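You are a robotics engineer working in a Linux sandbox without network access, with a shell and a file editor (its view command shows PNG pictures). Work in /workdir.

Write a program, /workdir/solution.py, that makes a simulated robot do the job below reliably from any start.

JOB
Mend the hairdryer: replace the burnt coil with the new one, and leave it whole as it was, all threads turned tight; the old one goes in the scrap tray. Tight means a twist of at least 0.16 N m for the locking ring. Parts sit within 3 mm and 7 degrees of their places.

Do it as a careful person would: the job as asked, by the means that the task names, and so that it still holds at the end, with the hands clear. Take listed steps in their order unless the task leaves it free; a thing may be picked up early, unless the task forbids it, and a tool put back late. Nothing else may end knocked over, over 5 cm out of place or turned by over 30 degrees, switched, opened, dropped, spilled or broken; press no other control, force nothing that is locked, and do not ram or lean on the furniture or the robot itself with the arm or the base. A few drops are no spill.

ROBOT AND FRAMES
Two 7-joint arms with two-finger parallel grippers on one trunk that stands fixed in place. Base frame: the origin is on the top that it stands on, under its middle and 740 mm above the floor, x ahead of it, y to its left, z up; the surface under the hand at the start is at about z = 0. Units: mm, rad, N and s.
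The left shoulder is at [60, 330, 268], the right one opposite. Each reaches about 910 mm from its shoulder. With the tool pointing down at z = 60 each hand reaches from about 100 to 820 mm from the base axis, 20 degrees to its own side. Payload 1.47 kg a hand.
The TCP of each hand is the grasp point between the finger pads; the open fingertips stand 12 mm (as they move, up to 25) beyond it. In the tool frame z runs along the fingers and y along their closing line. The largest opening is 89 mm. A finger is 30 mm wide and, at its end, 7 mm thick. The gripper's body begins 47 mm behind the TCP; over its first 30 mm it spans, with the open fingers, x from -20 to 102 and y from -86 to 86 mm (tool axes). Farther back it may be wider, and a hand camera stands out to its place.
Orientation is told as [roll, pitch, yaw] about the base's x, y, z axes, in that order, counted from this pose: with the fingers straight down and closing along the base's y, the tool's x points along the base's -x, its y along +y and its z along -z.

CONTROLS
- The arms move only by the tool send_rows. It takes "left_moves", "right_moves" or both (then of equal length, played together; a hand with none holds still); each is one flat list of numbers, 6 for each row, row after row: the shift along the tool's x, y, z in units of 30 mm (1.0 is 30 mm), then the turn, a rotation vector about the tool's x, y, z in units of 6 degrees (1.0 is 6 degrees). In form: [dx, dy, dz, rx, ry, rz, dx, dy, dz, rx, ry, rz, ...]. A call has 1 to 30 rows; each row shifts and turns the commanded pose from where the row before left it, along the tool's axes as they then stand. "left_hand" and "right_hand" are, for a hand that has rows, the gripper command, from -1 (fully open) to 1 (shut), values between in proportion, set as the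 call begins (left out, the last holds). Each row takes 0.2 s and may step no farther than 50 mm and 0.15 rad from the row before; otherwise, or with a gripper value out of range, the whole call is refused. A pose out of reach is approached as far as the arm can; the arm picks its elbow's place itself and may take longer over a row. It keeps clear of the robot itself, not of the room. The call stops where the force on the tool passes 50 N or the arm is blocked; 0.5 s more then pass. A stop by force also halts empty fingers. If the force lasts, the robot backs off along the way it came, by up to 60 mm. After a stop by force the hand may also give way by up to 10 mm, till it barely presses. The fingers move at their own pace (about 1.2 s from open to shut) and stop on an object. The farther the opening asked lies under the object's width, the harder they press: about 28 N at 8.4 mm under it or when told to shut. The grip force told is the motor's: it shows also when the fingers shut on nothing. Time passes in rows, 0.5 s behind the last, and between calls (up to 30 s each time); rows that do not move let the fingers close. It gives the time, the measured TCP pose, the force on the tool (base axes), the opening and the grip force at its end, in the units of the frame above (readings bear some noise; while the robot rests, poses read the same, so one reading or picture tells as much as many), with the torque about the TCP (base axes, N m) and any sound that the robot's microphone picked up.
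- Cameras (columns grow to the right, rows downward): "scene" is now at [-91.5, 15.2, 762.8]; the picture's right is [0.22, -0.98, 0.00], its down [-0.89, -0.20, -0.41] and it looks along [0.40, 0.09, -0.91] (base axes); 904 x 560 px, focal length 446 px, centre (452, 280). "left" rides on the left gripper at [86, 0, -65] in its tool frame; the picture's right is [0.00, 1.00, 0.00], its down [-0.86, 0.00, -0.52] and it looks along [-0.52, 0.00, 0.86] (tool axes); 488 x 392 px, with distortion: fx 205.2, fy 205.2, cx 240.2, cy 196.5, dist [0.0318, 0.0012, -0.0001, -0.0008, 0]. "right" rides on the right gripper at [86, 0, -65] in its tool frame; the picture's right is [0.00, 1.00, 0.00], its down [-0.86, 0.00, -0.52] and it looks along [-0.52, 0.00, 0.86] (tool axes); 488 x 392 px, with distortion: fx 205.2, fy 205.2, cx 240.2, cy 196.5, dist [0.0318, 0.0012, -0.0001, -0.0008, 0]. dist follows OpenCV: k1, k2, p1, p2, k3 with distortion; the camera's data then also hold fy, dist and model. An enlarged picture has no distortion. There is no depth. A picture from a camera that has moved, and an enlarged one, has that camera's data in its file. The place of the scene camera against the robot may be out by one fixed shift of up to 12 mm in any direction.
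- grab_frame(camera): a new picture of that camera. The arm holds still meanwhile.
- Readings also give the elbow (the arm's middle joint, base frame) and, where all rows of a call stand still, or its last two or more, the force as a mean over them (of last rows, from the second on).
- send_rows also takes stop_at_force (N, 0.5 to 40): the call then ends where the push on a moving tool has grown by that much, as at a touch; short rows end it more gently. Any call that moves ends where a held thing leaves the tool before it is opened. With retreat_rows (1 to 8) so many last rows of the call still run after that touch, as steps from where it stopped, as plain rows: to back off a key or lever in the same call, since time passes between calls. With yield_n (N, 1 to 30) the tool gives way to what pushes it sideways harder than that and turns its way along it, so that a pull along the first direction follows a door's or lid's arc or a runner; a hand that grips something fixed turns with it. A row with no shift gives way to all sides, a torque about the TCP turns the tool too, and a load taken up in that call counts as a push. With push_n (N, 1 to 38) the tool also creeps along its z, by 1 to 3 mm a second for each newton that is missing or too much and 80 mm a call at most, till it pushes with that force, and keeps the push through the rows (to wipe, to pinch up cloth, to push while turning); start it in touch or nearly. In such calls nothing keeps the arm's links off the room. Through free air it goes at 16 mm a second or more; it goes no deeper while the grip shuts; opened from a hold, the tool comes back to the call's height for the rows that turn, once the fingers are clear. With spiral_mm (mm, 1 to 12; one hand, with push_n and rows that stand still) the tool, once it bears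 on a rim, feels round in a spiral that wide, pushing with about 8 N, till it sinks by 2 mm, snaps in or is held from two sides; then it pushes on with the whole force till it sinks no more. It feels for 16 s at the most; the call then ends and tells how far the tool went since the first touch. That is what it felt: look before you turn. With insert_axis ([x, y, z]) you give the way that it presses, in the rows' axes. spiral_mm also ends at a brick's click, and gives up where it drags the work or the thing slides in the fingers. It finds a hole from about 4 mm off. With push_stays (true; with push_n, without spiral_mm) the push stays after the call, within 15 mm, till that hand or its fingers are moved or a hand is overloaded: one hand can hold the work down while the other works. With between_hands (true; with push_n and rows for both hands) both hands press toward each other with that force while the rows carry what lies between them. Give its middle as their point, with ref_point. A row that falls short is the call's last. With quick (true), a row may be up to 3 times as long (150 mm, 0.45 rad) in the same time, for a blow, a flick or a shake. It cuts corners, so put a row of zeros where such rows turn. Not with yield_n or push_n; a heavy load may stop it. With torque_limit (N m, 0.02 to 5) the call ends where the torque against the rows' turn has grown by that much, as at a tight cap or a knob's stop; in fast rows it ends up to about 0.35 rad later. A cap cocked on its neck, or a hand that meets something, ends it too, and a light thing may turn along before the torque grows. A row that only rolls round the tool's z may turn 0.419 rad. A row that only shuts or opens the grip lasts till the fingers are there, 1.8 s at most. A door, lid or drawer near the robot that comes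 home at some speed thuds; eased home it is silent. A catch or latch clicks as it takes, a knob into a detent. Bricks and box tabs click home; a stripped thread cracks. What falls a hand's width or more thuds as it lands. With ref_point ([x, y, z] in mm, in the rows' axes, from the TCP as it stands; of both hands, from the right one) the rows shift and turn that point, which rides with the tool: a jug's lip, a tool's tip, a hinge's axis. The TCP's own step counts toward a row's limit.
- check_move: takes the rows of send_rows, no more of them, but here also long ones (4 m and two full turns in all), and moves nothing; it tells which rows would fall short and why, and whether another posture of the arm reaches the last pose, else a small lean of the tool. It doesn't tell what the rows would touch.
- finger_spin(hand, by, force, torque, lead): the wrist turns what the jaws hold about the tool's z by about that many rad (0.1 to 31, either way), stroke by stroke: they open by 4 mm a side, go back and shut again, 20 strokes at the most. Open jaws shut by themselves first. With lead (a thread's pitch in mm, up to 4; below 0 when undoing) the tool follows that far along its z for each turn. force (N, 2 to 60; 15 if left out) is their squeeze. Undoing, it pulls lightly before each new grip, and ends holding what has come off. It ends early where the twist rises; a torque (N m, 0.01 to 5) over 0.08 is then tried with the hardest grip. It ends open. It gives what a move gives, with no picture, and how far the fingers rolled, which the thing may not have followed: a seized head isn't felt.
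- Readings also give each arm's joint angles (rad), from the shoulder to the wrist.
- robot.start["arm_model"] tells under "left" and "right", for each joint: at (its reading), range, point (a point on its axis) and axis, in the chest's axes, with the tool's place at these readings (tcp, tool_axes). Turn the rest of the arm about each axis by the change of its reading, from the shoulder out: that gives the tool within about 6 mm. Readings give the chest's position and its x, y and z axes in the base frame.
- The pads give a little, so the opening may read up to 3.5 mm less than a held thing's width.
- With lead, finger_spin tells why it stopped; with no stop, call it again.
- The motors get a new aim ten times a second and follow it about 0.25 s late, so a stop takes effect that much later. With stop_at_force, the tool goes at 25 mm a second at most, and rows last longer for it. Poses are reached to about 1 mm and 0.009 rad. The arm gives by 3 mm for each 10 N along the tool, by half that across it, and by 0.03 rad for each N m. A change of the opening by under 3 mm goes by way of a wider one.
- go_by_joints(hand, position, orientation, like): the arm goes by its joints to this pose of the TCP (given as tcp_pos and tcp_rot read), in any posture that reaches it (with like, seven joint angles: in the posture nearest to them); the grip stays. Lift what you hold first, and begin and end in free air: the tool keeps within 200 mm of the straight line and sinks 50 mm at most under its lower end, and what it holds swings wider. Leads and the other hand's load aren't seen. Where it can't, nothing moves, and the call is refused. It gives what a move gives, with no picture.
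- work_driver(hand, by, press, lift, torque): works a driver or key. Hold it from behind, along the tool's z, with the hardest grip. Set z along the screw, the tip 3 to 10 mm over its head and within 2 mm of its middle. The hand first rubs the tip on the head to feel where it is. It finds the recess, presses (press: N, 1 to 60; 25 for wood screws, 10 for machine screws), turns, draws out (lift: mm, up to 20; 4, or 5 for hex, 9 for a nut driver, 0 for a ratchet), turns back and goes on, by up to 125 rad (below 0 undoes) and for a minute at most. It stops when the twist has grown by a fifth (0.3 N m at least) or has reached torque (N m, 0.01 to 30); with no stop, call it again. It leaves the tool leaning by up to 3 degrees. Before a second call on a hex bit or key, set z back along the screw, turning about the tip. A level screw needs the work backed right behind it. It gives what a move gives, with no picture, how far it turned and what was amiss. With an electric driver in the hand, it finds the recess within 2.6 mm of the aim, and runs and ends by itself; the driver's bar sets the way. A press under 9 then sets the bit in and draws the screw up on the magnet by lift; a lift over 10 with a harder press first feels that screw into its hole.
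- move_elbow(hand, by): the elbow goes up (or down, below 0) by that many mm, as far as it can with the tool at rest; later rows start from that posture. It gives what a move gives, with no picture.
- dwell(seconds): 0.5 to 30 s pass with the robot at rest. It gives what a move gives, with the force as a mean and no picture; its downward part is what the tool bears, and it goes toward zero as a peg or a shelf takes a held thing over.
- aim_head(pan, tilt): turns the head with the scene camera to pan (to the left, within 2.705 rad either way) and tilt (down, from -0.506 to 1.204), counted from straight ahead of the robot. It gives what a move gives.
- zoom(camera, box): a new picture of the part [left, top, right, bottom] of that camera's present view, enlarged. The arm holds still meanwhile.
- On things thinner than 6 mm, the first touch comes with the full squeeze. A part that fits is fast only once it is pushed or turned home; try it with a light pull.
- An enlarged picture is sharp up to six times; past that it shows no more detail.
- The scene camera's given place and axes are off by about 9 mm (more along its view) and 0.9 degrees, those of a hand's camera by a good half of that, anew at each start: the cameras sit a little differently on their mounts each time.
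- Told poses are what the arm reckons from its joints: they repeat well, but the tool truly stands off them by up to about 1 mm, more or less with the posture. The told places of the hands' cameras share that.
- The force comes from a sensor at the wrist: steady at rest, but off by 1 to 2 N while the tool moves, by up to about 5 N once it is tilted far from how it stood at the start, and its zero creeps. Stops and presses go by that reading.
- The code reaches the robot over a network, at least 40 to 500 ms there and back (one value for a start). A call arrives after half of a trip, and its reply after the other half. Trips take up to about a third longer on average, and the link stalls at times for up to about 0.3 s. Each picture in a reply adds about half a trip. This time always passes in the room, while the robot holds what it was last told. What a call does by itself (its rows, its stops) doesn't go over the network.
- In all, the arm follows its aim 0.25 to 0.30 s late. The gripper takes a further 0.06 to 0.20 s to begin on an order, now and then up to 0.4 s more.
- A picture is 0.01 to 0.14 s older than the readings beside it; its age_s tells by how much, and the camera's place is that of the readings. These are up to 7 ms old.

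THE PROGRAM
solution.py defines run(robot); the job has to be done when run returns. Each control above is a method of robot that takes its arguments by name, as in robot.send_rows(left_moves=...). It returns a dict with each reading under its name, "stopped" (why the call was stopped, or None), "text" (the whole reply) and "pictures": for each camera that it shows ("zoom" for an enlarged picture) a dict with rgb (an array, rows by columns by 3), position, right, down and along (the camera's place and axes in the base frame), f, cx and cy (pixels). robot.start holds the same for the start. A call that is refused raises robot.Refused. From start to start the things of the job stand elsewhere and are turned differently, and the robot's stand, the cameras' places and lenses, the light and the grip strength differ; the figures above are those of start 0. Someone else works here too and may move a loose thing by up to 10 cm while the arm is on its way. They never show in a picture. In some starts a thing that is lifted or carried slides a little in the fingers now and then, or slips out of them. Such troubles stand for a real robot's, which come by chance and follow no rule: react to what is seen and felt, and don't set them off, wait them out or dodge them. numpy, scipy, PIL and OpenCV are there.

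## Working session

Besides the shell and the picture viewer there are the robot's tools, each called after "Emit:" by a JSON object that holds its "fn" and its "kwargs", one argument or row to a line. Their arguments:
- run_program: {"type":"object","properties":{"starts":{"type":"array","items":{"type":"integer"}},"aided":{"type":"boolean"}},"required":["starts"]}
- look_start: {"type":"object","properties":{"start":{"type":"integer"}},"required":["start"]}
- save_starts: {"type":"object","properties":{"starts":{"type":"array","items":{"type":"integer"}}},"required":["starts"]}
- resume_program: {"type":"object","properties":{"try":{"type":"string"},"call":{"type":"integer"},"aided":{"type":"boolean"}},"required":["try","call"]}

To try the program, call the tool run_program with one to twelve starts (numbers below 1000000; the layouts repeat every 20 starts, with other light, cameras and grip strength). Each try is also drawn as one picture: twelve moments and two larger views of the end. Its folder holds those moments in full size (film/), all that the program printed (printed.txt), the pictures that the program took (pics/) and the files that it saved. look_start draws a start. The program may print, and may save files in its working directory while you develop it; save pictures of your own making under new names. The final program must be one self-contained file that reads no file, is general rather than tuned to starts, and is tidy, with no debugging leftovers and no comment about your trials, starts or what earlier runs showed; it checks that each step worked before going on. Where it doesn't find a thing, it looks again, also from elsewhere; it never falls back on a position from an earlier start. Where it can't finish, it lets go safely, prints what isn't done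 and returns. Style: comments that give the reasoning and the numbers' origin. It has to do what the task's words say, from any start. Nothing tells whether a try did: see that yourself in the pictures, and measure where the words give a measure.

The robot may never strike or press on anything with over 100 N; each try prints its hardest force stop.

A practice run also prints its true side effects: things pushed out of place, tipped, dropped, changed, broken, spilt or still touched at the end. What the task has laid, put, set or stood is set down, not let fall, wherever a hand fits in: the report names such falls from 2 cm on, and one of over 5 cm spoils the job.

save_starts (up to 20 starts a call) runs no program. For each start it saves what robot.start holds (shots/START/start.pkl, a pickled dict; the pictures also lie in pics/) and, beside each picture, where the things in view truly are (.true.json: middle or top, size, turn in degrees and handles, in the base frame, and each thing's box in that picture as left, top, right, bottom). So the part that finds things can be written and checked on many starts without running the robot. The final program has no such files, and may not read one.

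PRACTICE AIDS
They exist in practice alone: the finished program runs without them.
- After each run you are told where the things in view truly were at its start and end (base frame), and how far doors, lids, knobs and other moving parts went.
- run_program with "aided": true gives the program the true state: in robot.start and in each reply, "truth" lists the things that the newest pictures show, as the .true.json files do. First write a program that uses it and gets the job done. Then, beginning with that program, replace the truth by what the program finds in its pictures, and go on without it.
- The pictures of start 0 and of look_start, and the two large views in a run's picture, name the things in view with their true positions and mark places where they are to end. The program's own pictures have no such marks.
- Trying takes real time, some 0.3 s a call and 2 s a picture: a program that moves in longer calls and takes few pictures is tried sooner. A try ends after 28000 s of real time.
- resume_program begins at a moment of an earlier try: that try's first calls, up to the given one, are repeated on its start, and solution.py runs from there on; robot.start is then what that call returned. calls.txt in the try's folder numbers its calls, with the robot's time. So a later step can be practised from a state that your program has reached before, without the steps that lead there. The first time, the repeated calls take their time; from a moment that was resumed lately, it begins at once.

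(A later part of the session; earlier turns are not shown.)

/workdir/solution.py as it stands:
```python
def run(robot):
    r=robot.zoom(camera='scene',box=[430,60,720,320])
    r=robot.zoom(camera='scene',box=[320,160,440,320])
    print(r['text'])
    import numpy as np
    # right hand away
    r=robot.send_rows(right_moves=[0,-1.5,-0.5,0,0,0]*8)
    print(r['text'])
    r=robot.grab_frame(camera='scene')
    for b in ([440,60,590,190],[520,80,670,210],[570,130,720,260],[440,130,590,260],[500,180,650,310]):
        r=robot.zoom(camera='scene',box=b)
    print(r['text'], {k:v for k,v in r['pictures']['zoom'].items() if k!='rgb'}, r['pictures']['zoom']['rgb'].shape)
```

View /workdir/runs/002_start0/pics/005_zoom.png

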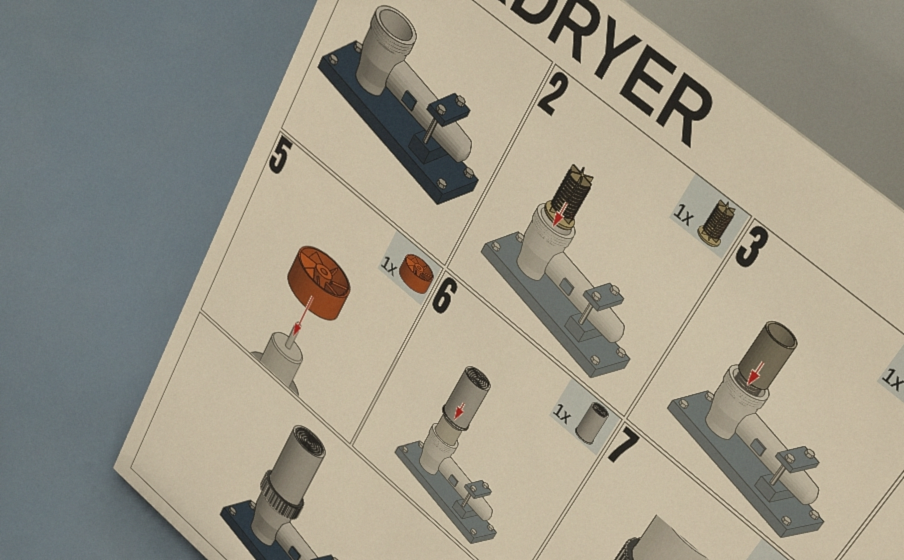

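View /workdir/runs/002_start0/pics/007_zoom.png

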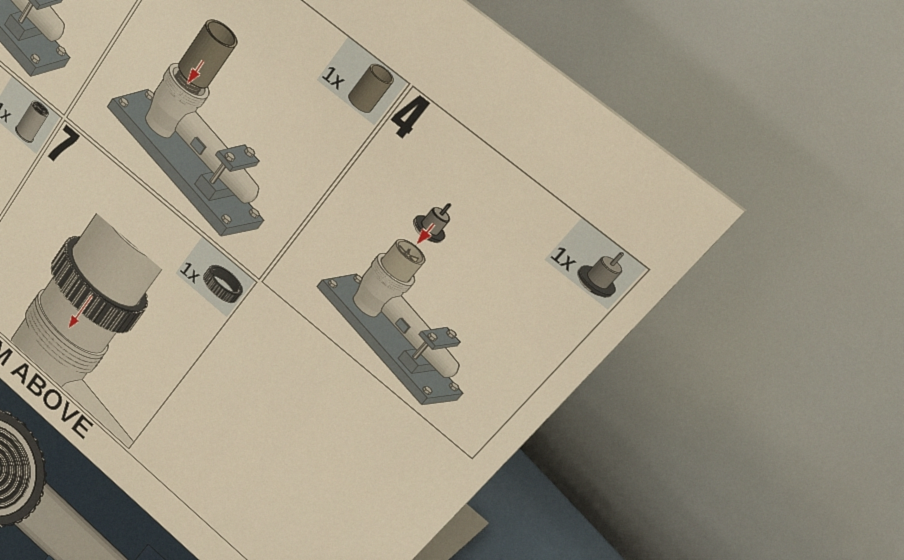

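View /workdir/runs/002_start0/pics/008_zoom.png

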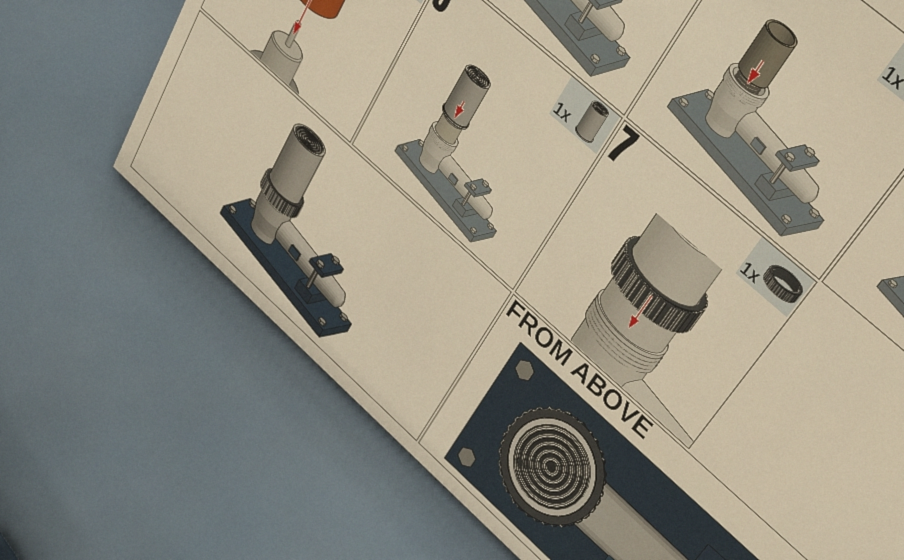

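View /workdir/runs/002_start0/pics/002_zoom.png

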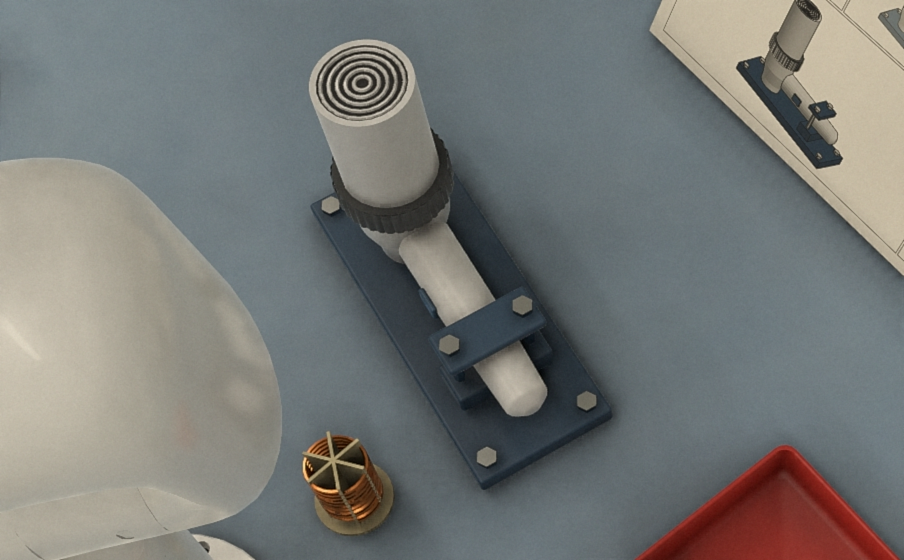

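View /workdir/pics/m4.png

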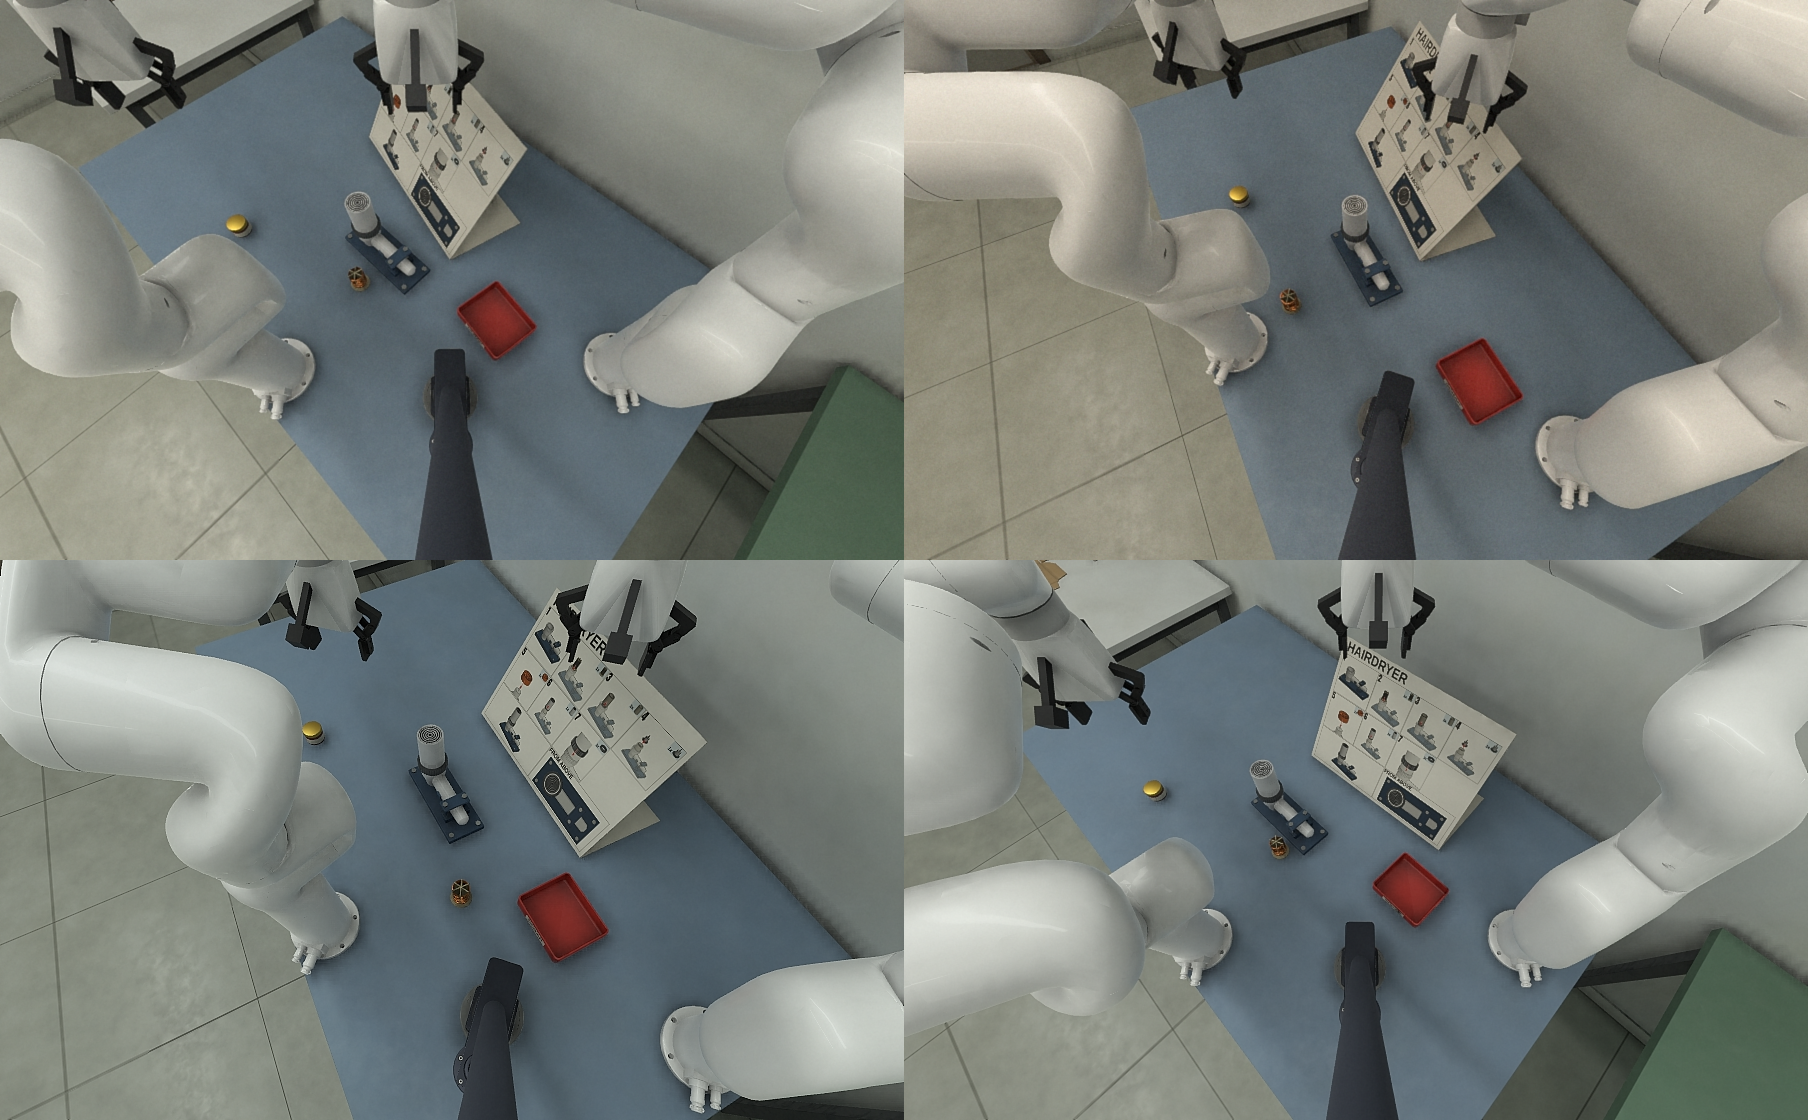

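View /workdir/pics/m12.png

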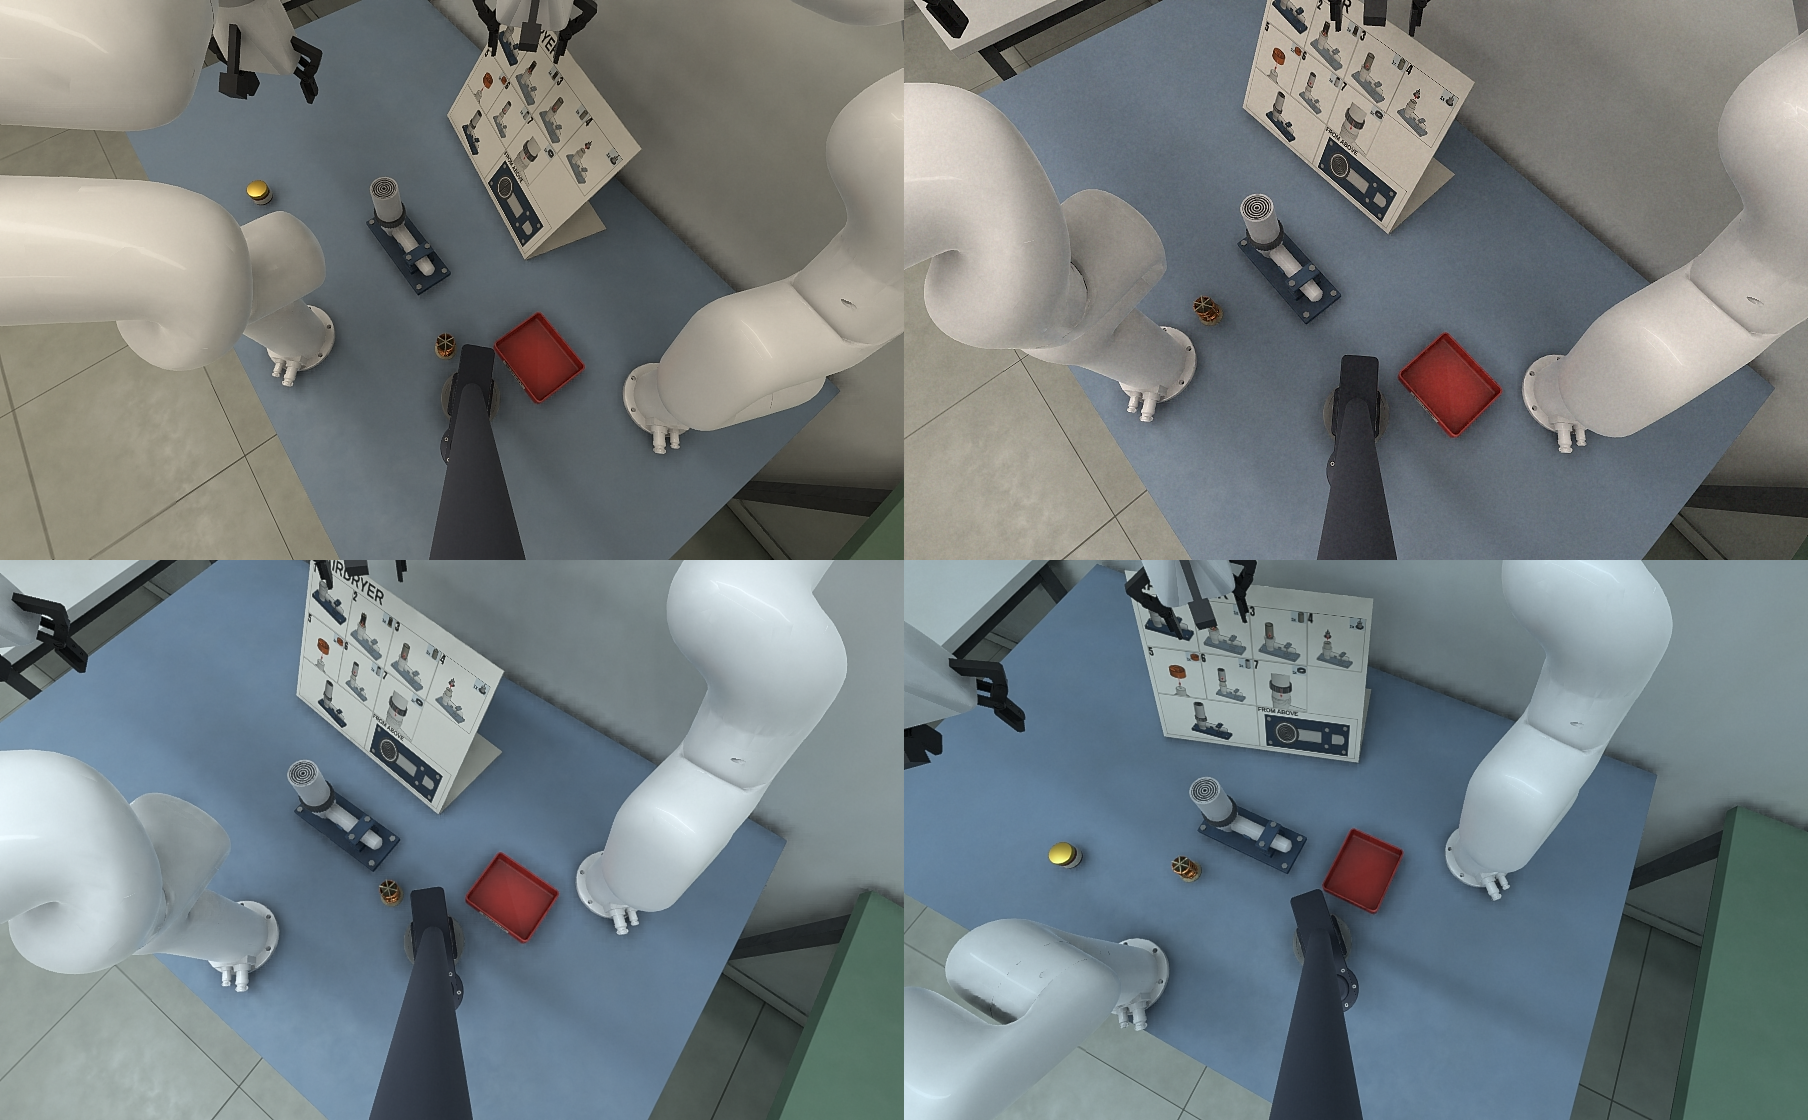

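```bash
cd /workdir; python3 -c "
import pickle,json,glob
import numpy as np
def hit(p,u,v,z=0):
    d=p['along']+p['right']*(u-p['cx'])/p['f']+p['down']*(v-p['cy'])/p['f']
    return p['position']+d*(z-p['position'][2])/d[2]
for i in range(20):
    T={t['name']:t for t in json.load(open(f'shots/{i}/pics/000_scene.true.json'))['things']}
    print(i,T.get('scrap'), list(T))
s=pickle.load(open('shots/13/start.pkl','rb'));p=s['pictures']['scene']
for u,v in [(1773-904,388),(1500-904,140),(1570-904,560)]:
    q=hit(p,u,v);print(q,(q[0]+q[1])/2**.5,(q[1]-q[0])/2**.5)
s=pickle.load(open('shots/4/start.pkl','rb'));p=s['pictures']['scene']
for u,v in [(343,17),(80,165),(390,560),(612,560),(700,255)]:
    q=hit(p,u,v);print(q,(q[0]+q[1])/2**.5,(q[1]-q[0])/2**.5)
"
mkdir -p dev; cat > dev/lib.py <<'E'
import numpy as np, cv2, pickle
from scipy.spatial.transform import Rotation as Rot
np.set_printoptions(precision=2,suppress=True,linewidth=150)
R0=np.diag([-1.,1.,-1.])
def rpy2R(a): return Rot.from_euler('xyz',a).as_matrix()@R0
def R2rpy(R): return Rot.from_matrix(R@R0).as_euler('xyz')
def down(yaw): return rpy2R([0,0,np.radians(yaw)])
def gripcmd(gap): return float(np.clip(1-2*gap/89.,-1,1))
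class Arm:
    def __init__(s,bot,side):
        s.b=bot; s.side=side; s.sync()
    def g(s,k): return s.b.last[s.side+'_'+k]
    @property
    def pos(s): return np.array(s.g('tcp_pos'))
    @property
    def R(s): return rpy2R(s.g('tcp_rot'))
    def sync(s): s.cp=s.pos; s.cR=s.R
    def rows(s,p,R,step=40,astep=0.13,p0=None,Ra=None):
        p0=s.cp if p0 is None else p0; Ra=s.cR if Ra is None else Ra
        rv=Rot.from_matrix(Ra.T@R).as_rotvec()
        n=max(1,int(np.ceil(max(np.linalg.norm(p-p0)/step,np.linalg.norm(rv)/astep))))
        out=[];Rc=Ra
        for i in range(n):
            out.append(np.r_[Rc.T@(p-p0)/n/30,rv/n/np.radians(6)])
            Rc=Rc@Rot.from_rotvec(rv/n).as_matrix()
        return out
    def send(s,rows,gap=None,**kw):
        for k in range(0,len(rows),30):
            ch=rows[k:k+30]
            a={s.side+'_moves':[float(x) for r in ch for x in r]}
            if gap is not None: a[s.side+'_hand']=gripcmd(gap)
            r=s.b.call('send_rows',**a,**kw)
            if r['stopped'] or 'commanded pose is now' in r['text']:
                s.sync(); return r
            for w in ch:
                s.cp=s.cp+s.cR@w[:3]*30; s.cR=s.cR@Rot.from_rotvec(w[3:]*np.radians(6)).as_matrix()
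        return r
    def move(s,p=None,R=None,step=40,astep=0.13,settle=0,**kw):
        p=s.cp if p is None else np.array(p,float); R=s.cR if R is None else R
        return s.send(s.rows(p,R,step,astep)+[np.zeros(6)]*settle,**kw)
    def rel(s,d,**kw): return s.move(s.cp+np.array(d,float),**kw)
    def grip(s,gap,n=1): return s.send([np.zeros(6)]*n,gap=gap)
    def show(s,tag=''):
        r=s.b.last
        print(f"[{s.b.n}] {tag} t={r['clock']} {s.side} pos",s.pos,'cmd',s.cp,'rot',np.degrees(s.g('tcp_rot')),'F',s.g('wrist_force'),'T',s.g('ft_torque'),'gap',s.g('finger_gap'),'gf',s.g('grasp_force'),'stop',r['stopped'])
        ex=[l for l in r['text'].split('\n') if not l.startswith(('left_','right_','clock','chest','head','stops so'))]
        if ex: print('      ',' | '.join(ex))
class Bot:
    def __init__(s,robot,n0=0):
        s.r=robot; s.last=robot.start; s.n=n0; s.truth={}
        s.note(robot.start)
        s.L=Arm(s,'left'); s.R=Arm(s,'right')
    def note(s,r):
        for t in r.get('truth',[]) or []: s.truth[t['name']]=t
    def call(s,name,**kw):
        r=getattr(s.r,name)(**kw); s.n+=1
        if 'left_tcp_pos' in r: s.last=r
        s.note(r)
        return r
    def pt(s,*names):
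        for n,t in s.truth.items():
            if not names or n in names: print('   truth',{k:v for k,v in t.items() if k!='box'})
    def zoomat(s,P,half=100,cam='scene'):
        p=s.call('grab_frame',camera=cam)['pictures'][cam]
        d=np.array(P)-p['position']; z=d@p['along']
        u=p['cx']+p['f']*(d@p['right'])/z; v=p['cy']+p['f']*(d@p['down'])/z
        H,W=p['rgb'].shape[:2]
        h=max(half*p['f']/z,H/12); w=h*W/H
        u=np.clip(u,w,W-w); v=np.clip(v,h,H-h)
        return s.call('zoom',camera=cam,box=[int(u-w),int(v-h),int(u+w),int(v+h)])
E
cat > dev/mk.sh <<'E'
#!/bin/bash
cat /workdir/dev/lib.py - > /workdir/solution.py
E
chmod +x dev/mk.sh
dev/mk.sh <<'E'
def run(robot):
    b=Bot(robot); L,R=b.L,b.R
    print(robot.start['truth'])
    c=np.array(b.truth['rear shell']['centre'])
    r=R.move([230,-200,400]); R.show('park'); print(r['pictures'].keys())
    L.move([c[0],c[1],300]); L.show()
    b.zoomat([c[0],c[1],100],cam='left')
    L.move([c[0],c[1],190]); L.show()
    b.zoomat([c[0],c[1],150],half=60,cam='left')
    L.move([c[0],c[1],125]); L.show()
    L.move([c[0],c[1],80],step=3,stop_at_force=4); L.show('palm')
    b.zoomat([c[0],c[1],130],half=120)
    b.call('grab_frame',camera='left')
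    L.rel([0,0,1.5]); L.show()
    L.grip(58); L.show('grip')
    b.zoomat([c[0],c[1],100],half=60)
    b.call('grab_frame',camera='left')
    print(b.last['text'])
    b.pt()
E
```

```text
0 {'name': 'scrap', 'top': [150.0, 32.0, 4.0], 'size': [124.0, 104.0], 'yaw': 53.0} ['coil', 'rear shell', 'locking ring', 'scrap', 'leaflet', 'jam pot', 'scrap tray']
1 {'name': 'scrap', 'top': [235.0, -58.0, 4.0], 'size': [124.0, 104.0], 'yaw': -25.0} ['coil', 'rear shell', 'locking ring', 'scrap', 'leaflet', 'scrap tray', 'jam pot']
2 {'name': 'scrap', 'top': [305.0, 16.0, 4.0], 'size': [124.0, 104.0], 'yaw': 150.0} ['coil', 'rear shell', 'locking ring', 'scrap', 'leaflet', 'scrap tray', 'jam pot']
3 {'name': 'scrap', 'top': [166.0, -110.0, 4.0], 'size': [124.0, 104.0], 'yaw': -135.0} ['coil', 'rear shell', 'locking ring', 'scrap', 'jam pot', 'leaflet', 'scrap tray']
4 {'name': 'scrap', 'top': [153.0, -96.0, 4.0], 'size': [124.0, 104.0], 'yaw': -144.0} ['coil', 'rear shell', 'locking ring', 'scrap', 'leaflet', 'jam pot', 'scrap tray']
5 {'name': 'scrap', 'top': [131.0, -145.0, 4.0], 'size': [124.0, 104.0], 'yaw': -135.0} ['coil', 'rear shell', 'locking ring', 'scrap', 'leaflet', 'jam pot']
6 {'name': 'scrap', 'top': [202.0, -74.0, 4.0], 'size': [124.0, 104.0], 'yaw': -135.0} ['coil', 'rear shell', 'locking ring', 'scrap', 'leaflet', 'jam pot', 'scrap tray']
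7 {'name': 'scrap', 'top': [166.0, -110.0, 4.0], 'size': [124.0, 104.0], 'yaw': -135.0} ['coil', 'rear shell', 'locking ring', 'scrap', 'leaflet', 'jam pot']
8 {'name': 'scrap', 'top': [202.0, -74.0, 4.0], 'size': [124.0, 104.0], 'yaw': -135.0} ['coil', 'rear shell', 'locking ring', 'scrap', 'leaflet', 'jam pot', 'scrap tray']
9 {'name': 'scrap', 'top': [131.0, -145.0, 4.0], 'size': [124.0, 104.0], 'yaw': -135.0} ['coil', 'rear shell', 'locking ring', 'scrap', 'leaflet', 'scrap tray', 'jam pot']
10 {'name': 'scrap', 'top': [60.0, -145.0, 4.0], 'size': [124.0, 104.0], 'yaw': -135.0} ['coil', 'rear shell', 'locking ring', 'scrap', 'leaflet', 'jam pot']
11 {'name': 'scrap', 'top': [218.0, 7.0, 4.0], 'size': [124.0, 104.0], 'yaw': 152.0} ['coil', 'rear shell', 'locking ring', 'scrap', 'leaflet', 'scrap tray', 'jam pot']
12 {'name': 'scrap', 'top': [95.0, -110.0, 4.0], 'size': [124.0, 104.0], 'yaw': -135.0} ['coil', 'rear shell', 'locking ring', 'scrap', 'leaflet', 'jam pot']
13 {'name': 'scrap', 'top': [60.0, -145.0, 4.0], 'size': [124.0, 104.0], 'yaw': -135.0} ['coil', 'rear shell', 'locking ring', 'scrap', 'leaflet', 'jam pot']
14 {'name': 'scrap', 'top': [60.0, -145.0, 4.0], 'size': [124.0, 104.0], 'yaw': -135.0} ['coil', 'rear shell', 'locking ring', 'scrap', 'leaflet', 'jam pot']
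15 {'name': 'scrap', 'top': [101.0, -111.0, 4.0], 'size': [124.0, 104.0], 'yaw': 135.0} ['coil', 'rear shell', 'locking ring', 'scrap', 'leaflet', 'jam pot']
16 {'name': 'scrap', 'top': [202.0, -74.0, 4.0], 'size': [124.0, 104.0], 'yaw': -135.0} ['coil', 'rear shell', 'locking ring', 'scrap', 'leaflet', 'jam pot', 'scrap tray']
17 {'name': 'scrap', 'top': [60.0, -145.0, 4.0], 'size': [124.0, 104.0], 'yaw': -135.0} ['coil', 'rear shell', 'locking ring', 'scrap', 'leaflet', 'jam pot']
18 {'name': 'scrap', 'top': [131.0, -145.0, 4.0], 'size': [124.0, 104.0], 'yaw': -135.0} ['coil', 'rear shell', 'locking ring', 'scrap', 'leaflet', 'scrap tray', 'jam pot']
19 {'name': 'scrap', 'top': [131.0, -145.0, 4.0], 'size': [124.0, 104.0], 'yaw': -135.0} ['coil', 'rear shell', 'locking ring', 'scrap', 'leaflet', 'jam pot', 'scrap tray']
[ 105.88579969 -660.07199406    0.        ] -391.8688160765363 -541.6139500635016
[ 586.93752713 -245.05321133    0.        ] 241.74871808699447 -588.306293049252
[-161.7766072 -303.3544698    0.       ] -328.8973386837729 -100.11066671032137
[1224.23037013  336.74846302    0.        ] 1103.7787182084405 -627.5444747008574
[6.05017058e+02 9.69027992e+02 1.13686838e-13] 1113.0179286866057 257.39459974471885
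[-266.82101634  107.32466258    0.        ] -112.78095331954064 264.560946716035
[-274.57696591 -269.10244335    0.        ] -384.4393970829348 3.8710720265841356
[ 303.55439219 -591.77942631    0.        ] -203.8058761371328 -633.0966144891848
```

Emit:
{"fn": "run_program", "kwargs": {
  "starts": [1],
  "aided": true
}}

```text
start 1: the program ran to its end; ended at 14 s after 17 calls; force stops 0; side effects: none; picture: runs/003_start1/film.png
truly, at the start (base frame, mm): coil middle [91.0, 150.0, 27.0], turned -108.0 degrees; rear shell middle [350.0, 173.0, 114.0], turned -135.0 degrees; locking ring middle [350.0, 173.0, 74.0], turned -135.0 degrees; scrap top [235.0, -58.0, 4.0], turned -25.0 degrees; leaflet middle [562.0, -34.0, 133.0], turned -135.0 degrees; scrap tray middle [235.0, -58.0, 15.0], turned -25.0 degrees; jam pot middle [385.0, 477.0, 18.0], turned -149.0 degrees
truly, at the end (base frame, mm): coil middle [91.0, 150.0, 27.0], turned -108.0 degrees; rear shell middle [350.0, 173.0, 114.0], turned -135.0 degrees; locking ring middle [350.0, 173.0, 74.0], turned -135.0 degrees; scrap top [235.0, -58.0, 4.0], turned -25.0 degrees; scrap tray middle [235.0, -58.0, 15.0], turned -25.0 degrees; leaflet middle [562.0, -34.0, 133.0], turned -135.0 degrees; jam pot middle [385.0, 477.0, 18.0], turned -149.0 degrees
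allow a turn about the tool's z of: [6.283, -0.175] | stopped in row 8 (left hand): the force on the tool changed by as much as was asked; the commanded pose now lies on the row's line, as far along as the tool got
[13]  t=11.5 left pos [350.6 173.4 107.6] cmd [350.8 172.9 107.6] rot [ 0.    0.   -0.11] F [0.0, 0.2, -0.1] T [-0.04, 0.01, 0.0] gap 88.8 gf 0.0 stop None
       left joints allow a turn about the tool's z of: [6.283, -0.175]
[14] grip t=13.0 left pos [350.6 173.5 107.5] cmd [350.8 172.9 107.6] rot [ 0.    0.   -0.11] F [0.0, -0.2, -0.1] T [0.02, 0.0, 0.0] gap 57.9 gf 0.0 stop None
       left joints allow a turn about the tool's z of: [6.283, -0.175]
clock: 13.0
left_tcp_pos: [350.6, 173.5, 107.5]
left_tcp_rot: [0.0, 0.0, -0.002]
left_wrist_force: [0.0, -0.2, -0.1]
left_mean force: [0.11, -0.05, -0.01]
left_ft_torque: [0.02, 0.0, 0.0]
left_finger_gap: 57.9
left_grasp_force: 0.0
left_joint angles: [-0.859, -1.047, 1.302, 2.608, 1.075, 1.253, 2.824]
left_elbow: [-62.9, 109.9, 426.8]
right_tcp_pos: [230.9, -199.9, 400.1]
right_tcp_rot: [0.0, 0.0, 0.0]
right_wrist_force: [0.2, -0.1, 0.3]
right_mean force: [0.41, -0.17, 0.13]
right_ft_torque: [0.02, 0.03, 0.0]
right_finger_gap: 88.8
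right_grasp_force: 0.1
right_joint angles: [0.654, -0.834, -0.002, 2.208, -0.002, 1.768, -2.489]
right_elbow: [-83.9, -440.9, 503.9]
left joints allow a turn about the tool's z of: [6.283, -0.175]
chest position: [-0.1, -0.0, 267.9]
chest axes: [[1.0, 0.0, 0.0], [0.0, 1.0, 0.0], [0.0, 0.0, 1.0]]
head pan, tilt: [0.304, 1.112]
   truth {'name': 'coil', 'centre': [91.0, 150.0, 27.0], 'size': [41.0, 41.0, 54.0], 'yaw': -108.0, 'tilt': 0, 'foot_top_z': [0.0, 54.0]}
   truth {'name': 'rear shell', 'centre': [350.0, 173.0, 114.0], 'size': [54.0, 54.0, 78.0], 'yaw': -135.0, 'tilt': 0, 'foot_top_z': [75.0, 153.0]}
   truth {'name': 'locking ring', 'centre': [350.0, 173.0, 74.0], 'size': [62.0, 62.0, 17.0], 'yaw': -135.0, 'tilt': 0, 'foot_top_z': [65.0, 82.0]}
   truth {'name': 'scrap', 'top': [235.0, -58.0, 4.0], 'size': [124.0, 104.0], 'yaw': -25.0}
   truth {'name': 'leaflet', 'centre': [562.0, -34.0, 133.0], 'size': [420.0, 193.0, 265.0], 'yaw': -135.0, 'tilt': 0, 'foot_top_z': [0.0, 265.0]}
   truth {'name': 'scrap tray', 'centre': [235.0, -58.0, 15.0], 'size': [130.0, 110.0, 30.0], 'yaw': -25.0, 'tilt': 0, 'foot_top_z': [0.0, 30.0]}
   truth {'name': 'jam pot', 'centre': [385.0, 477.0, 18.0], 'size': [43.0, 43.0, 35.0], 'yaw': -149.0, 'tilt': 0, 'foot_top_z': [0.0, 35.0]}
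```

```bash
cd /workdir; d=$(ls -d runs/* | tail -1); cat $d/printed.txt; ls $d/pics/*.png
```

```text
[{'name': 'coil', 'centre': [91.0, 150.0, 27.0], 'size': [41.0, 41.0, 54.0], 'yaw': -108.0, 'tilt': 0, 'foot_top_z': [0.0, 54.0]}, {'name': 'rear shell', 'centre': [350.0, 173.0, 114.0], 'size': [54.0, 54.0, 78.0], 'yaw': -135.0, 'tilt': 0, 'foot_top_z': [75.0, 153.0]}, {'name': 'locking ring', 'centre': [350.0, 173.0, 74.0], 'size': [62.0, 62.0, 17.0], 'yaw': -135.0, 'tilt': 0, 'foot_top_z': [65.0, 82.0]}, {'name': 'scrap', 'top': [235.0, -58.0, 4.0], 'size': [124.0, 104.0], 'yaw': -25.0}, {'name': 'leaflet', 'centre': [562.0, -34.0, 133.0], 'size': [420.0, 193.0, 265.0], 'yaw': -135.0, 'tilt': 0, 'foot_top_z': [0.0, 265.0]}, {'name': 'scrap tray', 'centre': [235.0, -58.0, 15.0], 'size': [130.0, 110.0, 30.0], 'yaw': -25.0, 'tilt': 0, 'foot_top_z': [0.0, 30.0]}, {'name': 'jam pot', 'centre': [385.0, 477.0, 18.0], 'size': [43.0, 43.0, 35.0], 'yaw': -149.0, 'tilt': 0, 'foot_top_z': [0.0, 35.0]}]
[1] park t=2.0 right pos [ 230.5 -200.3  400.1] cmd [ 230. -200.  400.] rot [ 0.17 -0.17  0.  ] F [-0.7, 0.0, 0.4] T [-0.01, -0.1, -0.01] gap 88.8 gf 0.0 stop None
       right joints allow a turn about the tool's z of: [4.363, -2.443]
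dict_keys([])
[2]  t=4.5 left pos [350.2 172.9 299.3] cmd [350. 173. 300.] rot [ 0.17  0.   -0.11] F [0.2, -0.4, -0.1] T [0.05, 0.03, -0.01] gap 88.8 gf 0.1 stop None
       left joints allow a turn about the tool's z of: [6.283, -0.698]
[5]  t=6.2 left pos [350.5 173.4 189.4] cmd [350. 173. 190.] rot [ 0.    0.11 -0.11] F [0.5, -0.4, -0.1] T [0.06, 0.09, 0.0] gap 88.8 gf 0.0 stop None
       left joints allow a turn about the tool's z of: [6.283, -0.175]
[8]  t=7.7 left pos [349.9 173.  124.7] cmd [350. 173. 125.] rot [ 0.    0.11 -0.11] F [0.2, -0.4, 0.0] T [0.07, 0.04, 0.0] gap 88.8 gf 0.1 stop None
       left joints allow a turn about the tool's z of: [6.283, -0.175]
[9] palm t=9.9 left pos [350.8 172.9 106.1] cmd [350.8 172.9 106.1] rot [ 0.    0.   -0.11] F [0.2, 0.1, 0.4] T [0.0, 0.0, 0.0] gap 88.8 gf 0.0 stop stopped in row 8 (left hand): the force on the tool changed by as much as was asked; the commanded pose now lies on the row's line, as far along as the tool got
       left joints allow a turn about the tool's z of: [6.283, -0.175] | stopped in row 8 (left hand): the force on the tool changed by as much as was asked; the commanded pose now lies on the row's line, as far along as the tool got
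[13]  t=11.5 left pos [350.6 173.4 107.6] cmd [350.8 172.9 107.6] rot [ 0.    0.   -0.11] F [0.0, 0.2, -0.1] T [-0.04, 0.01, 0.0] gap 88.8 gf 0.0 stop None
       left joints allow a turn about the tool's z of: [6.283, -0.175]
[14] grip t=13.0 left pos [350.6 173.5 107.5] cmd [350.8 172.9 107.6] rot [ 0.    0.   -0.11] F [0.0, -0.2, -0.1] T [0.02, 0.0, 0.0] gap 57.9 gf 0.0 stop None
       left joints allow a turn about the tool's z of: [6.283, -0.175]
clock: 13.0
left_tcp_pos: [350.6, 173.5, 107.5]
left_tcp_rot: [0.0, 0.0, -0.002]
left_wrist_force: [0.0, -0.2, -0.1]
left_mean force: [0.11, -0.05, -0.01]
left_ft_torque: [0.02, 0.0, 0.0]
left_finger_gap: 57.9
left_grasp_force: 0.0
left_joint angles: [-0.859, -1.047, 1.302, 2.608, 1.075, 1.253, 2.824]
left_elbow: [-62.9, 109.9, 426.8]
right_tcp_pos: [230.9, -199.9, 400.1]
right_tcp_rot: [0.0, 0.0, 0.0]
right_wrist_force: [0.2, -0.1, 0.3]
right_mean force: [0.41, -0.17, 0.13]
right_ft_torque: [0.02, 0.03, 0.0]
right_finger_gap: 88.8
right_grasp_force: 0.1
right_joint angles: [0.654, -0.834, -0.002, 2.208, -0.002, 1.768, -2.489]
right_elbow: [-83.9, -440.9, 503.9]
left joints allow a turn about the tool's z of: [6.283, -0.175]
chest position: [-0.1, -0.0, 267.9]
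chest axes: [[1.0, 0.0, 0.0], [0.0, 1.0, 0.0], [0.0, 0.0, 1.0]]
head pan, tilt: [0.304, 1.112]
   truth {'name': 'coil', 'centre': [91.0, 150.0, 27.0], 'size': [41.0, 41.0, 54.0], 'yaw': -108.0, 'tilt': 0, 'foot_top_z': [0.0, 54.0]}
   truth {'name': 'rear shell', 'centre': [350.0, 173.0, 114.0], 'size': [54.0, 54.0, 78.0], 'yaw': -135.0, 'tilt': 0, 'foot_top_z': [75.0, 153.0]}
   truth {'name': 'locking ring', 'centre': [350.0, 173.0, 74.0], 'size': [62.0, 62.0, 17.0], 'yaw': -135.0, 'tilt': 0, 'foot_top_z': [65.0, 82.0]}
   truth {'name': 'scrap', 'top': [235.0, -58.0, 4.0], 'size': [124.0, 104.0], 'yaw': -25.0}
   truth {'name': 'leaflet', 'centre': [562.0, -34.0, 133.0], 'size': [420.0, 193.0, 265.0], 'yaw': -135.0, 'tilt': 0, 'foot_top_z': [0.0, 265.0]}
   truth {'name': 'scrap tray', 'centre': [235.0, -58.0, 15.0], 'size': [130.0, 110.0, 30.0], 'yaw': -25.0, 'tilt': 0, 'foot_top_z': [0.0, 30.0]}
   truth {'name': 'jam pot', 'centre': [385.0, 477.0, 18.0], 'size': [43.0, 43.0, 35.0], 'yaw': -149.0, 'tilt': 0, 'foot_top_z': [0.0, 35.0]}
runs/003_start1/pics/000_left.png
runs/003_start1/pics/000_right.png
runs/003_start1/pics/000_scene.png
runs/003_start1/pics/003_left.png
runs/003_start1/pics/004_zoom.png
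runs/003_start1/pics/007_left.png
runs/003_start1/pics/008_zoom.png
runs/003_start1/pics/011_scene.png
runs/003_start1/pics/012_zoom.png
runs/003_start1/pics/013_left.png
runs/003_start1/pics/016_scene.png
runs/003_start1/pics/017_zoom.png
runs/003_start1/pics/018_left.png
```

```bash
cd /workdir; cat > dev/mont.py <<'E'
import sys,cv2,numpy as np,glob,os
# mont.py run cols width names...
run=glob.glob(f'/workdir/runs/{int(sys.argv[1]):03d}_*')[0]
cols=int(sys.argv[2]);W=int(sys.argv[3])
ims=[]
for n in sys.argv[4:]:
    f=sorted(glob.glob(f'{run}/pics/{int(n):03d}_*.png'))[0] if n.isdigit() else glob.glob(f'{run}/{n}')[0]
    im=cv2.imread(f); im=cv2.resize(im,(W,int(im.shape[0]*W/im.shape[1])),interpolation=cv2.INTER_AREA if W<im.shape[1] else cv2.INTER_CUBIC)
    cv2.putText(im,os.path.basename(f)[:-4],(4,16),0,0.5,(0,255,255),1); ims.append(im)
H=max(i.shape[0] for i in ims)
ims=[np.pad(i,((0,H-i.shape[0]),(0,0),(0,0))) for i in ims]
while len(ims)%cols: ims.append(ims[0]*0)
cv2.imwrite('/workdir/pics/m.png',np.vstack([np.hstack(ims[k:k+cols]) for k in range(0,len(ims),cols)]))
E
python3 dev/mont.py 3 3 500 3 4 7 12 17 18
```

```text
(no output)
```

View /workdir/pics/m.png

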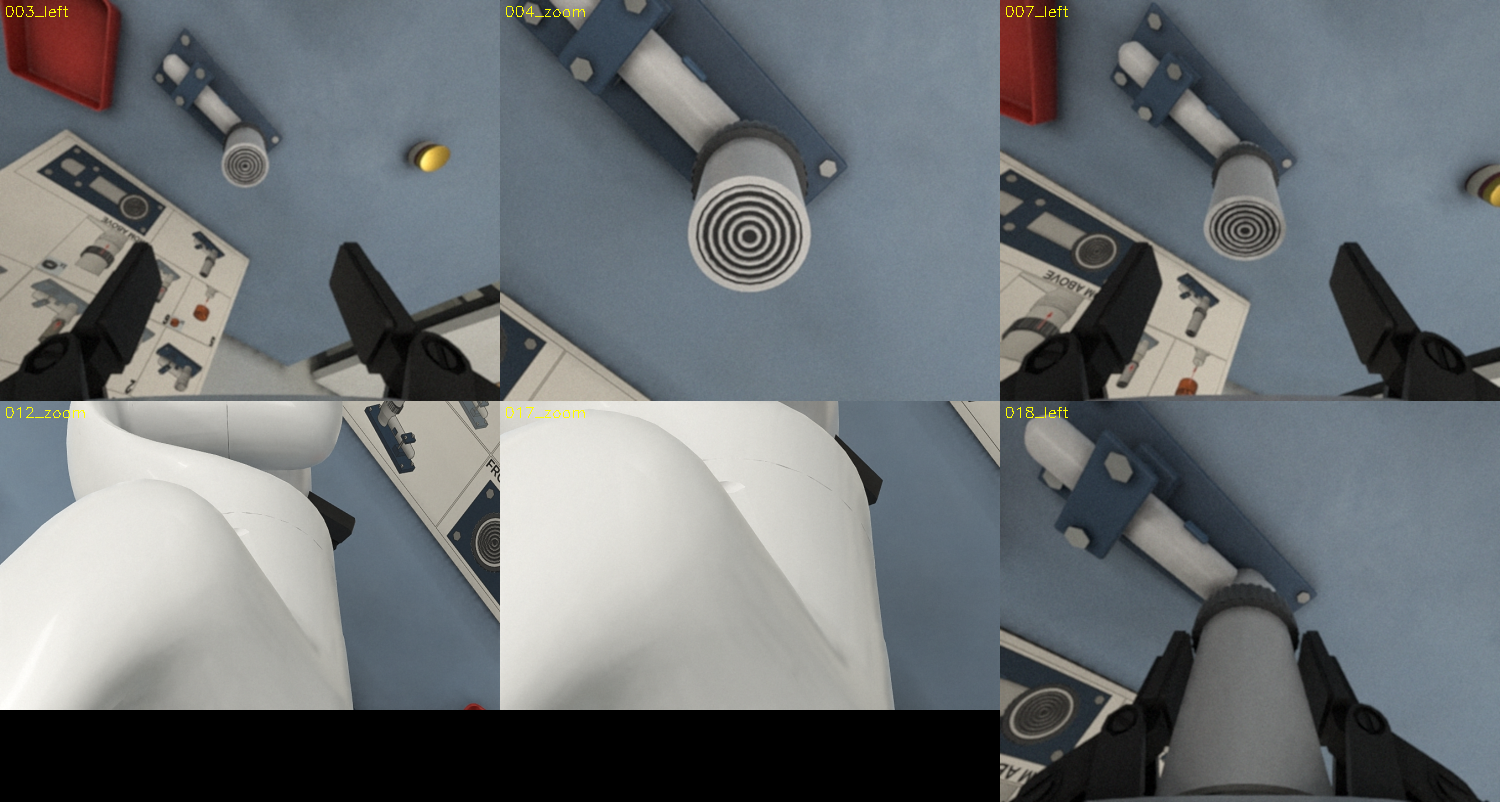

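```bash
cd /workdir; cat >> dev/lib.py <<'E'
import builtins
_log=open('log.txt','w')
def print(*a):
    builtins.print(*a,file=_log); _log.flush()
def lean(phi,th):
    return down(phi)@Rot.from_rotvec([0,-np.radians(th),0]).as_matrix()
def swing(A,c,deg,dz=0,astep=7,**kw):
    n=max(1,int(np.ceil(abs(deg)/astep))); rows=[]; p=A.cp.copy(); R=A.cR.copy()
    Q=Rot.from_rotvec([0,0,np.radians(deg/n)]).as_matrix(); c=np.array([c[0],c[1],0.])
    for i in range(n):
        p2=c+Q@(p-c)+[0,0,dz/n]; R2=Q@R
        rows.append(np.r_[R.T@(p2-p)/30,Rot.from_matrix(R.T@R2).as_rotvec()/np.radians(6)]); p,R=p2,R2
    return A.send(rows+[np.zeros(6)]*kw.pop('settle',0),**kw)
E
sed -i "s/'stops so'))\]/'stops so','left joints','right joints','stopped in'))]/; s/'stop',r\['stopped'\])/'stop',str(r['stopped'])[:75])/" dev/lib.py
python3 -c "
import os;os.chdir('/tmp')
exec(open('/workdir/dev/lib.py').read())
builtins.print(lean(0,50))"
dev/mk.sh <<'E'
def run(robot):
    b=Bot(robot); L,R=b.L,b.R
    c=np.array(b.truth['rear shell']['centre'])
    R.move([230,-200,400])
    swing(L,L.cp,-300,astep=20); L.show(); print(L.g('joint angles'))
    Rt=lean(60,52)
    P=np.array([c[0],c[1],75])-Rt[:,2]*9
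    L.move(P+[0,0,160]-Rt[:,2]*40,Rt); L.show(); print(L.g('joint angles'),L.g('elbow'))
    b.zoomat([c[0],c[1],200],half=200)
    L.move(P-Rt[:,2]*70); L.show(); print(L.g('joint angles'),L.g('elbow'))
    b.call('grab_frame',camera='left')
    L.move(P,step=5,stop_at_force=4); L.show(); print(L.g('joint angles'),L.g('elbow'))
    b.zoomat([c[0],c[1],110],half=100)
    b.call('grab_frame',camera='left')
    L.grip(56); L.show('grip')
    b.zoomat([c[0],c[1],80],half=60)
    b.pt('locking ring')
    for i in range(4):
        swing(L,c,10,astep=3,settle=2); L.show('sw')
        b.call('grab_frame',camera='left'); b.pt('locking ring')
    b.zoomat([c[0],c[1],80],half=60);b.pt('locking ring')
    print(L.g('joint angles'),L.g('elbow'))
E
```

```text
[[-0.64  0.    0.77]
 [ 0.    1.    0.  ]
 [-0.77  0.   -0.64]]
```

Emit:
{"fn": "run_program", "kwargs": {
  "starts": [1],
  "aided": true
}}

```text
start 1: the program ran to its end; ended at 26 s after 24 calls; force stops 0; side effects: hk ring is still touched; picture: runs/004_start1/film.png
truly, at the start (base frame, mm): coil middle [91.0, 150.0, 27.0], turned -108.0 degrees; rear shell middle [350.0, 173.0, 114.0], turned -135.0 degrees; locking ring middle [350.0, 173.0, 74.0], turned -135.0 degrees; scrap top [235.0, -58.0, 4.0], turned -25.0 degrees; leaflet middle [562.0, -34.0, 133.0], turned -135.0 degrees; scrap tray middle [235.0, -58.0, 15.0], turned -25.0 degrees; jam pot middle [385.0, 477.0, 18.0], turned -149.0 degrees
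truly, at the end (base frame, mm): coil middle [91.0, 150.0, 27.0], turned -108.0 degrees; rear shell middle [350.0, 173.0, 114.0], turned -135.0 degrees; locking ring middle [350.0, 173.0, 74.0], turned -95.0 degrees; scrap top [235.0, -58.0, 4.0], turned -25.0 degrees; scrap tray middle [235.0, -58.0, 15.0], turned -25.0 degrees; leaflet middle [562.0, -34.0, 133.0], turned -135.0 degrees; jam pot middle [385.0, 477.0, 18.0], turned -149.0 degrees
```

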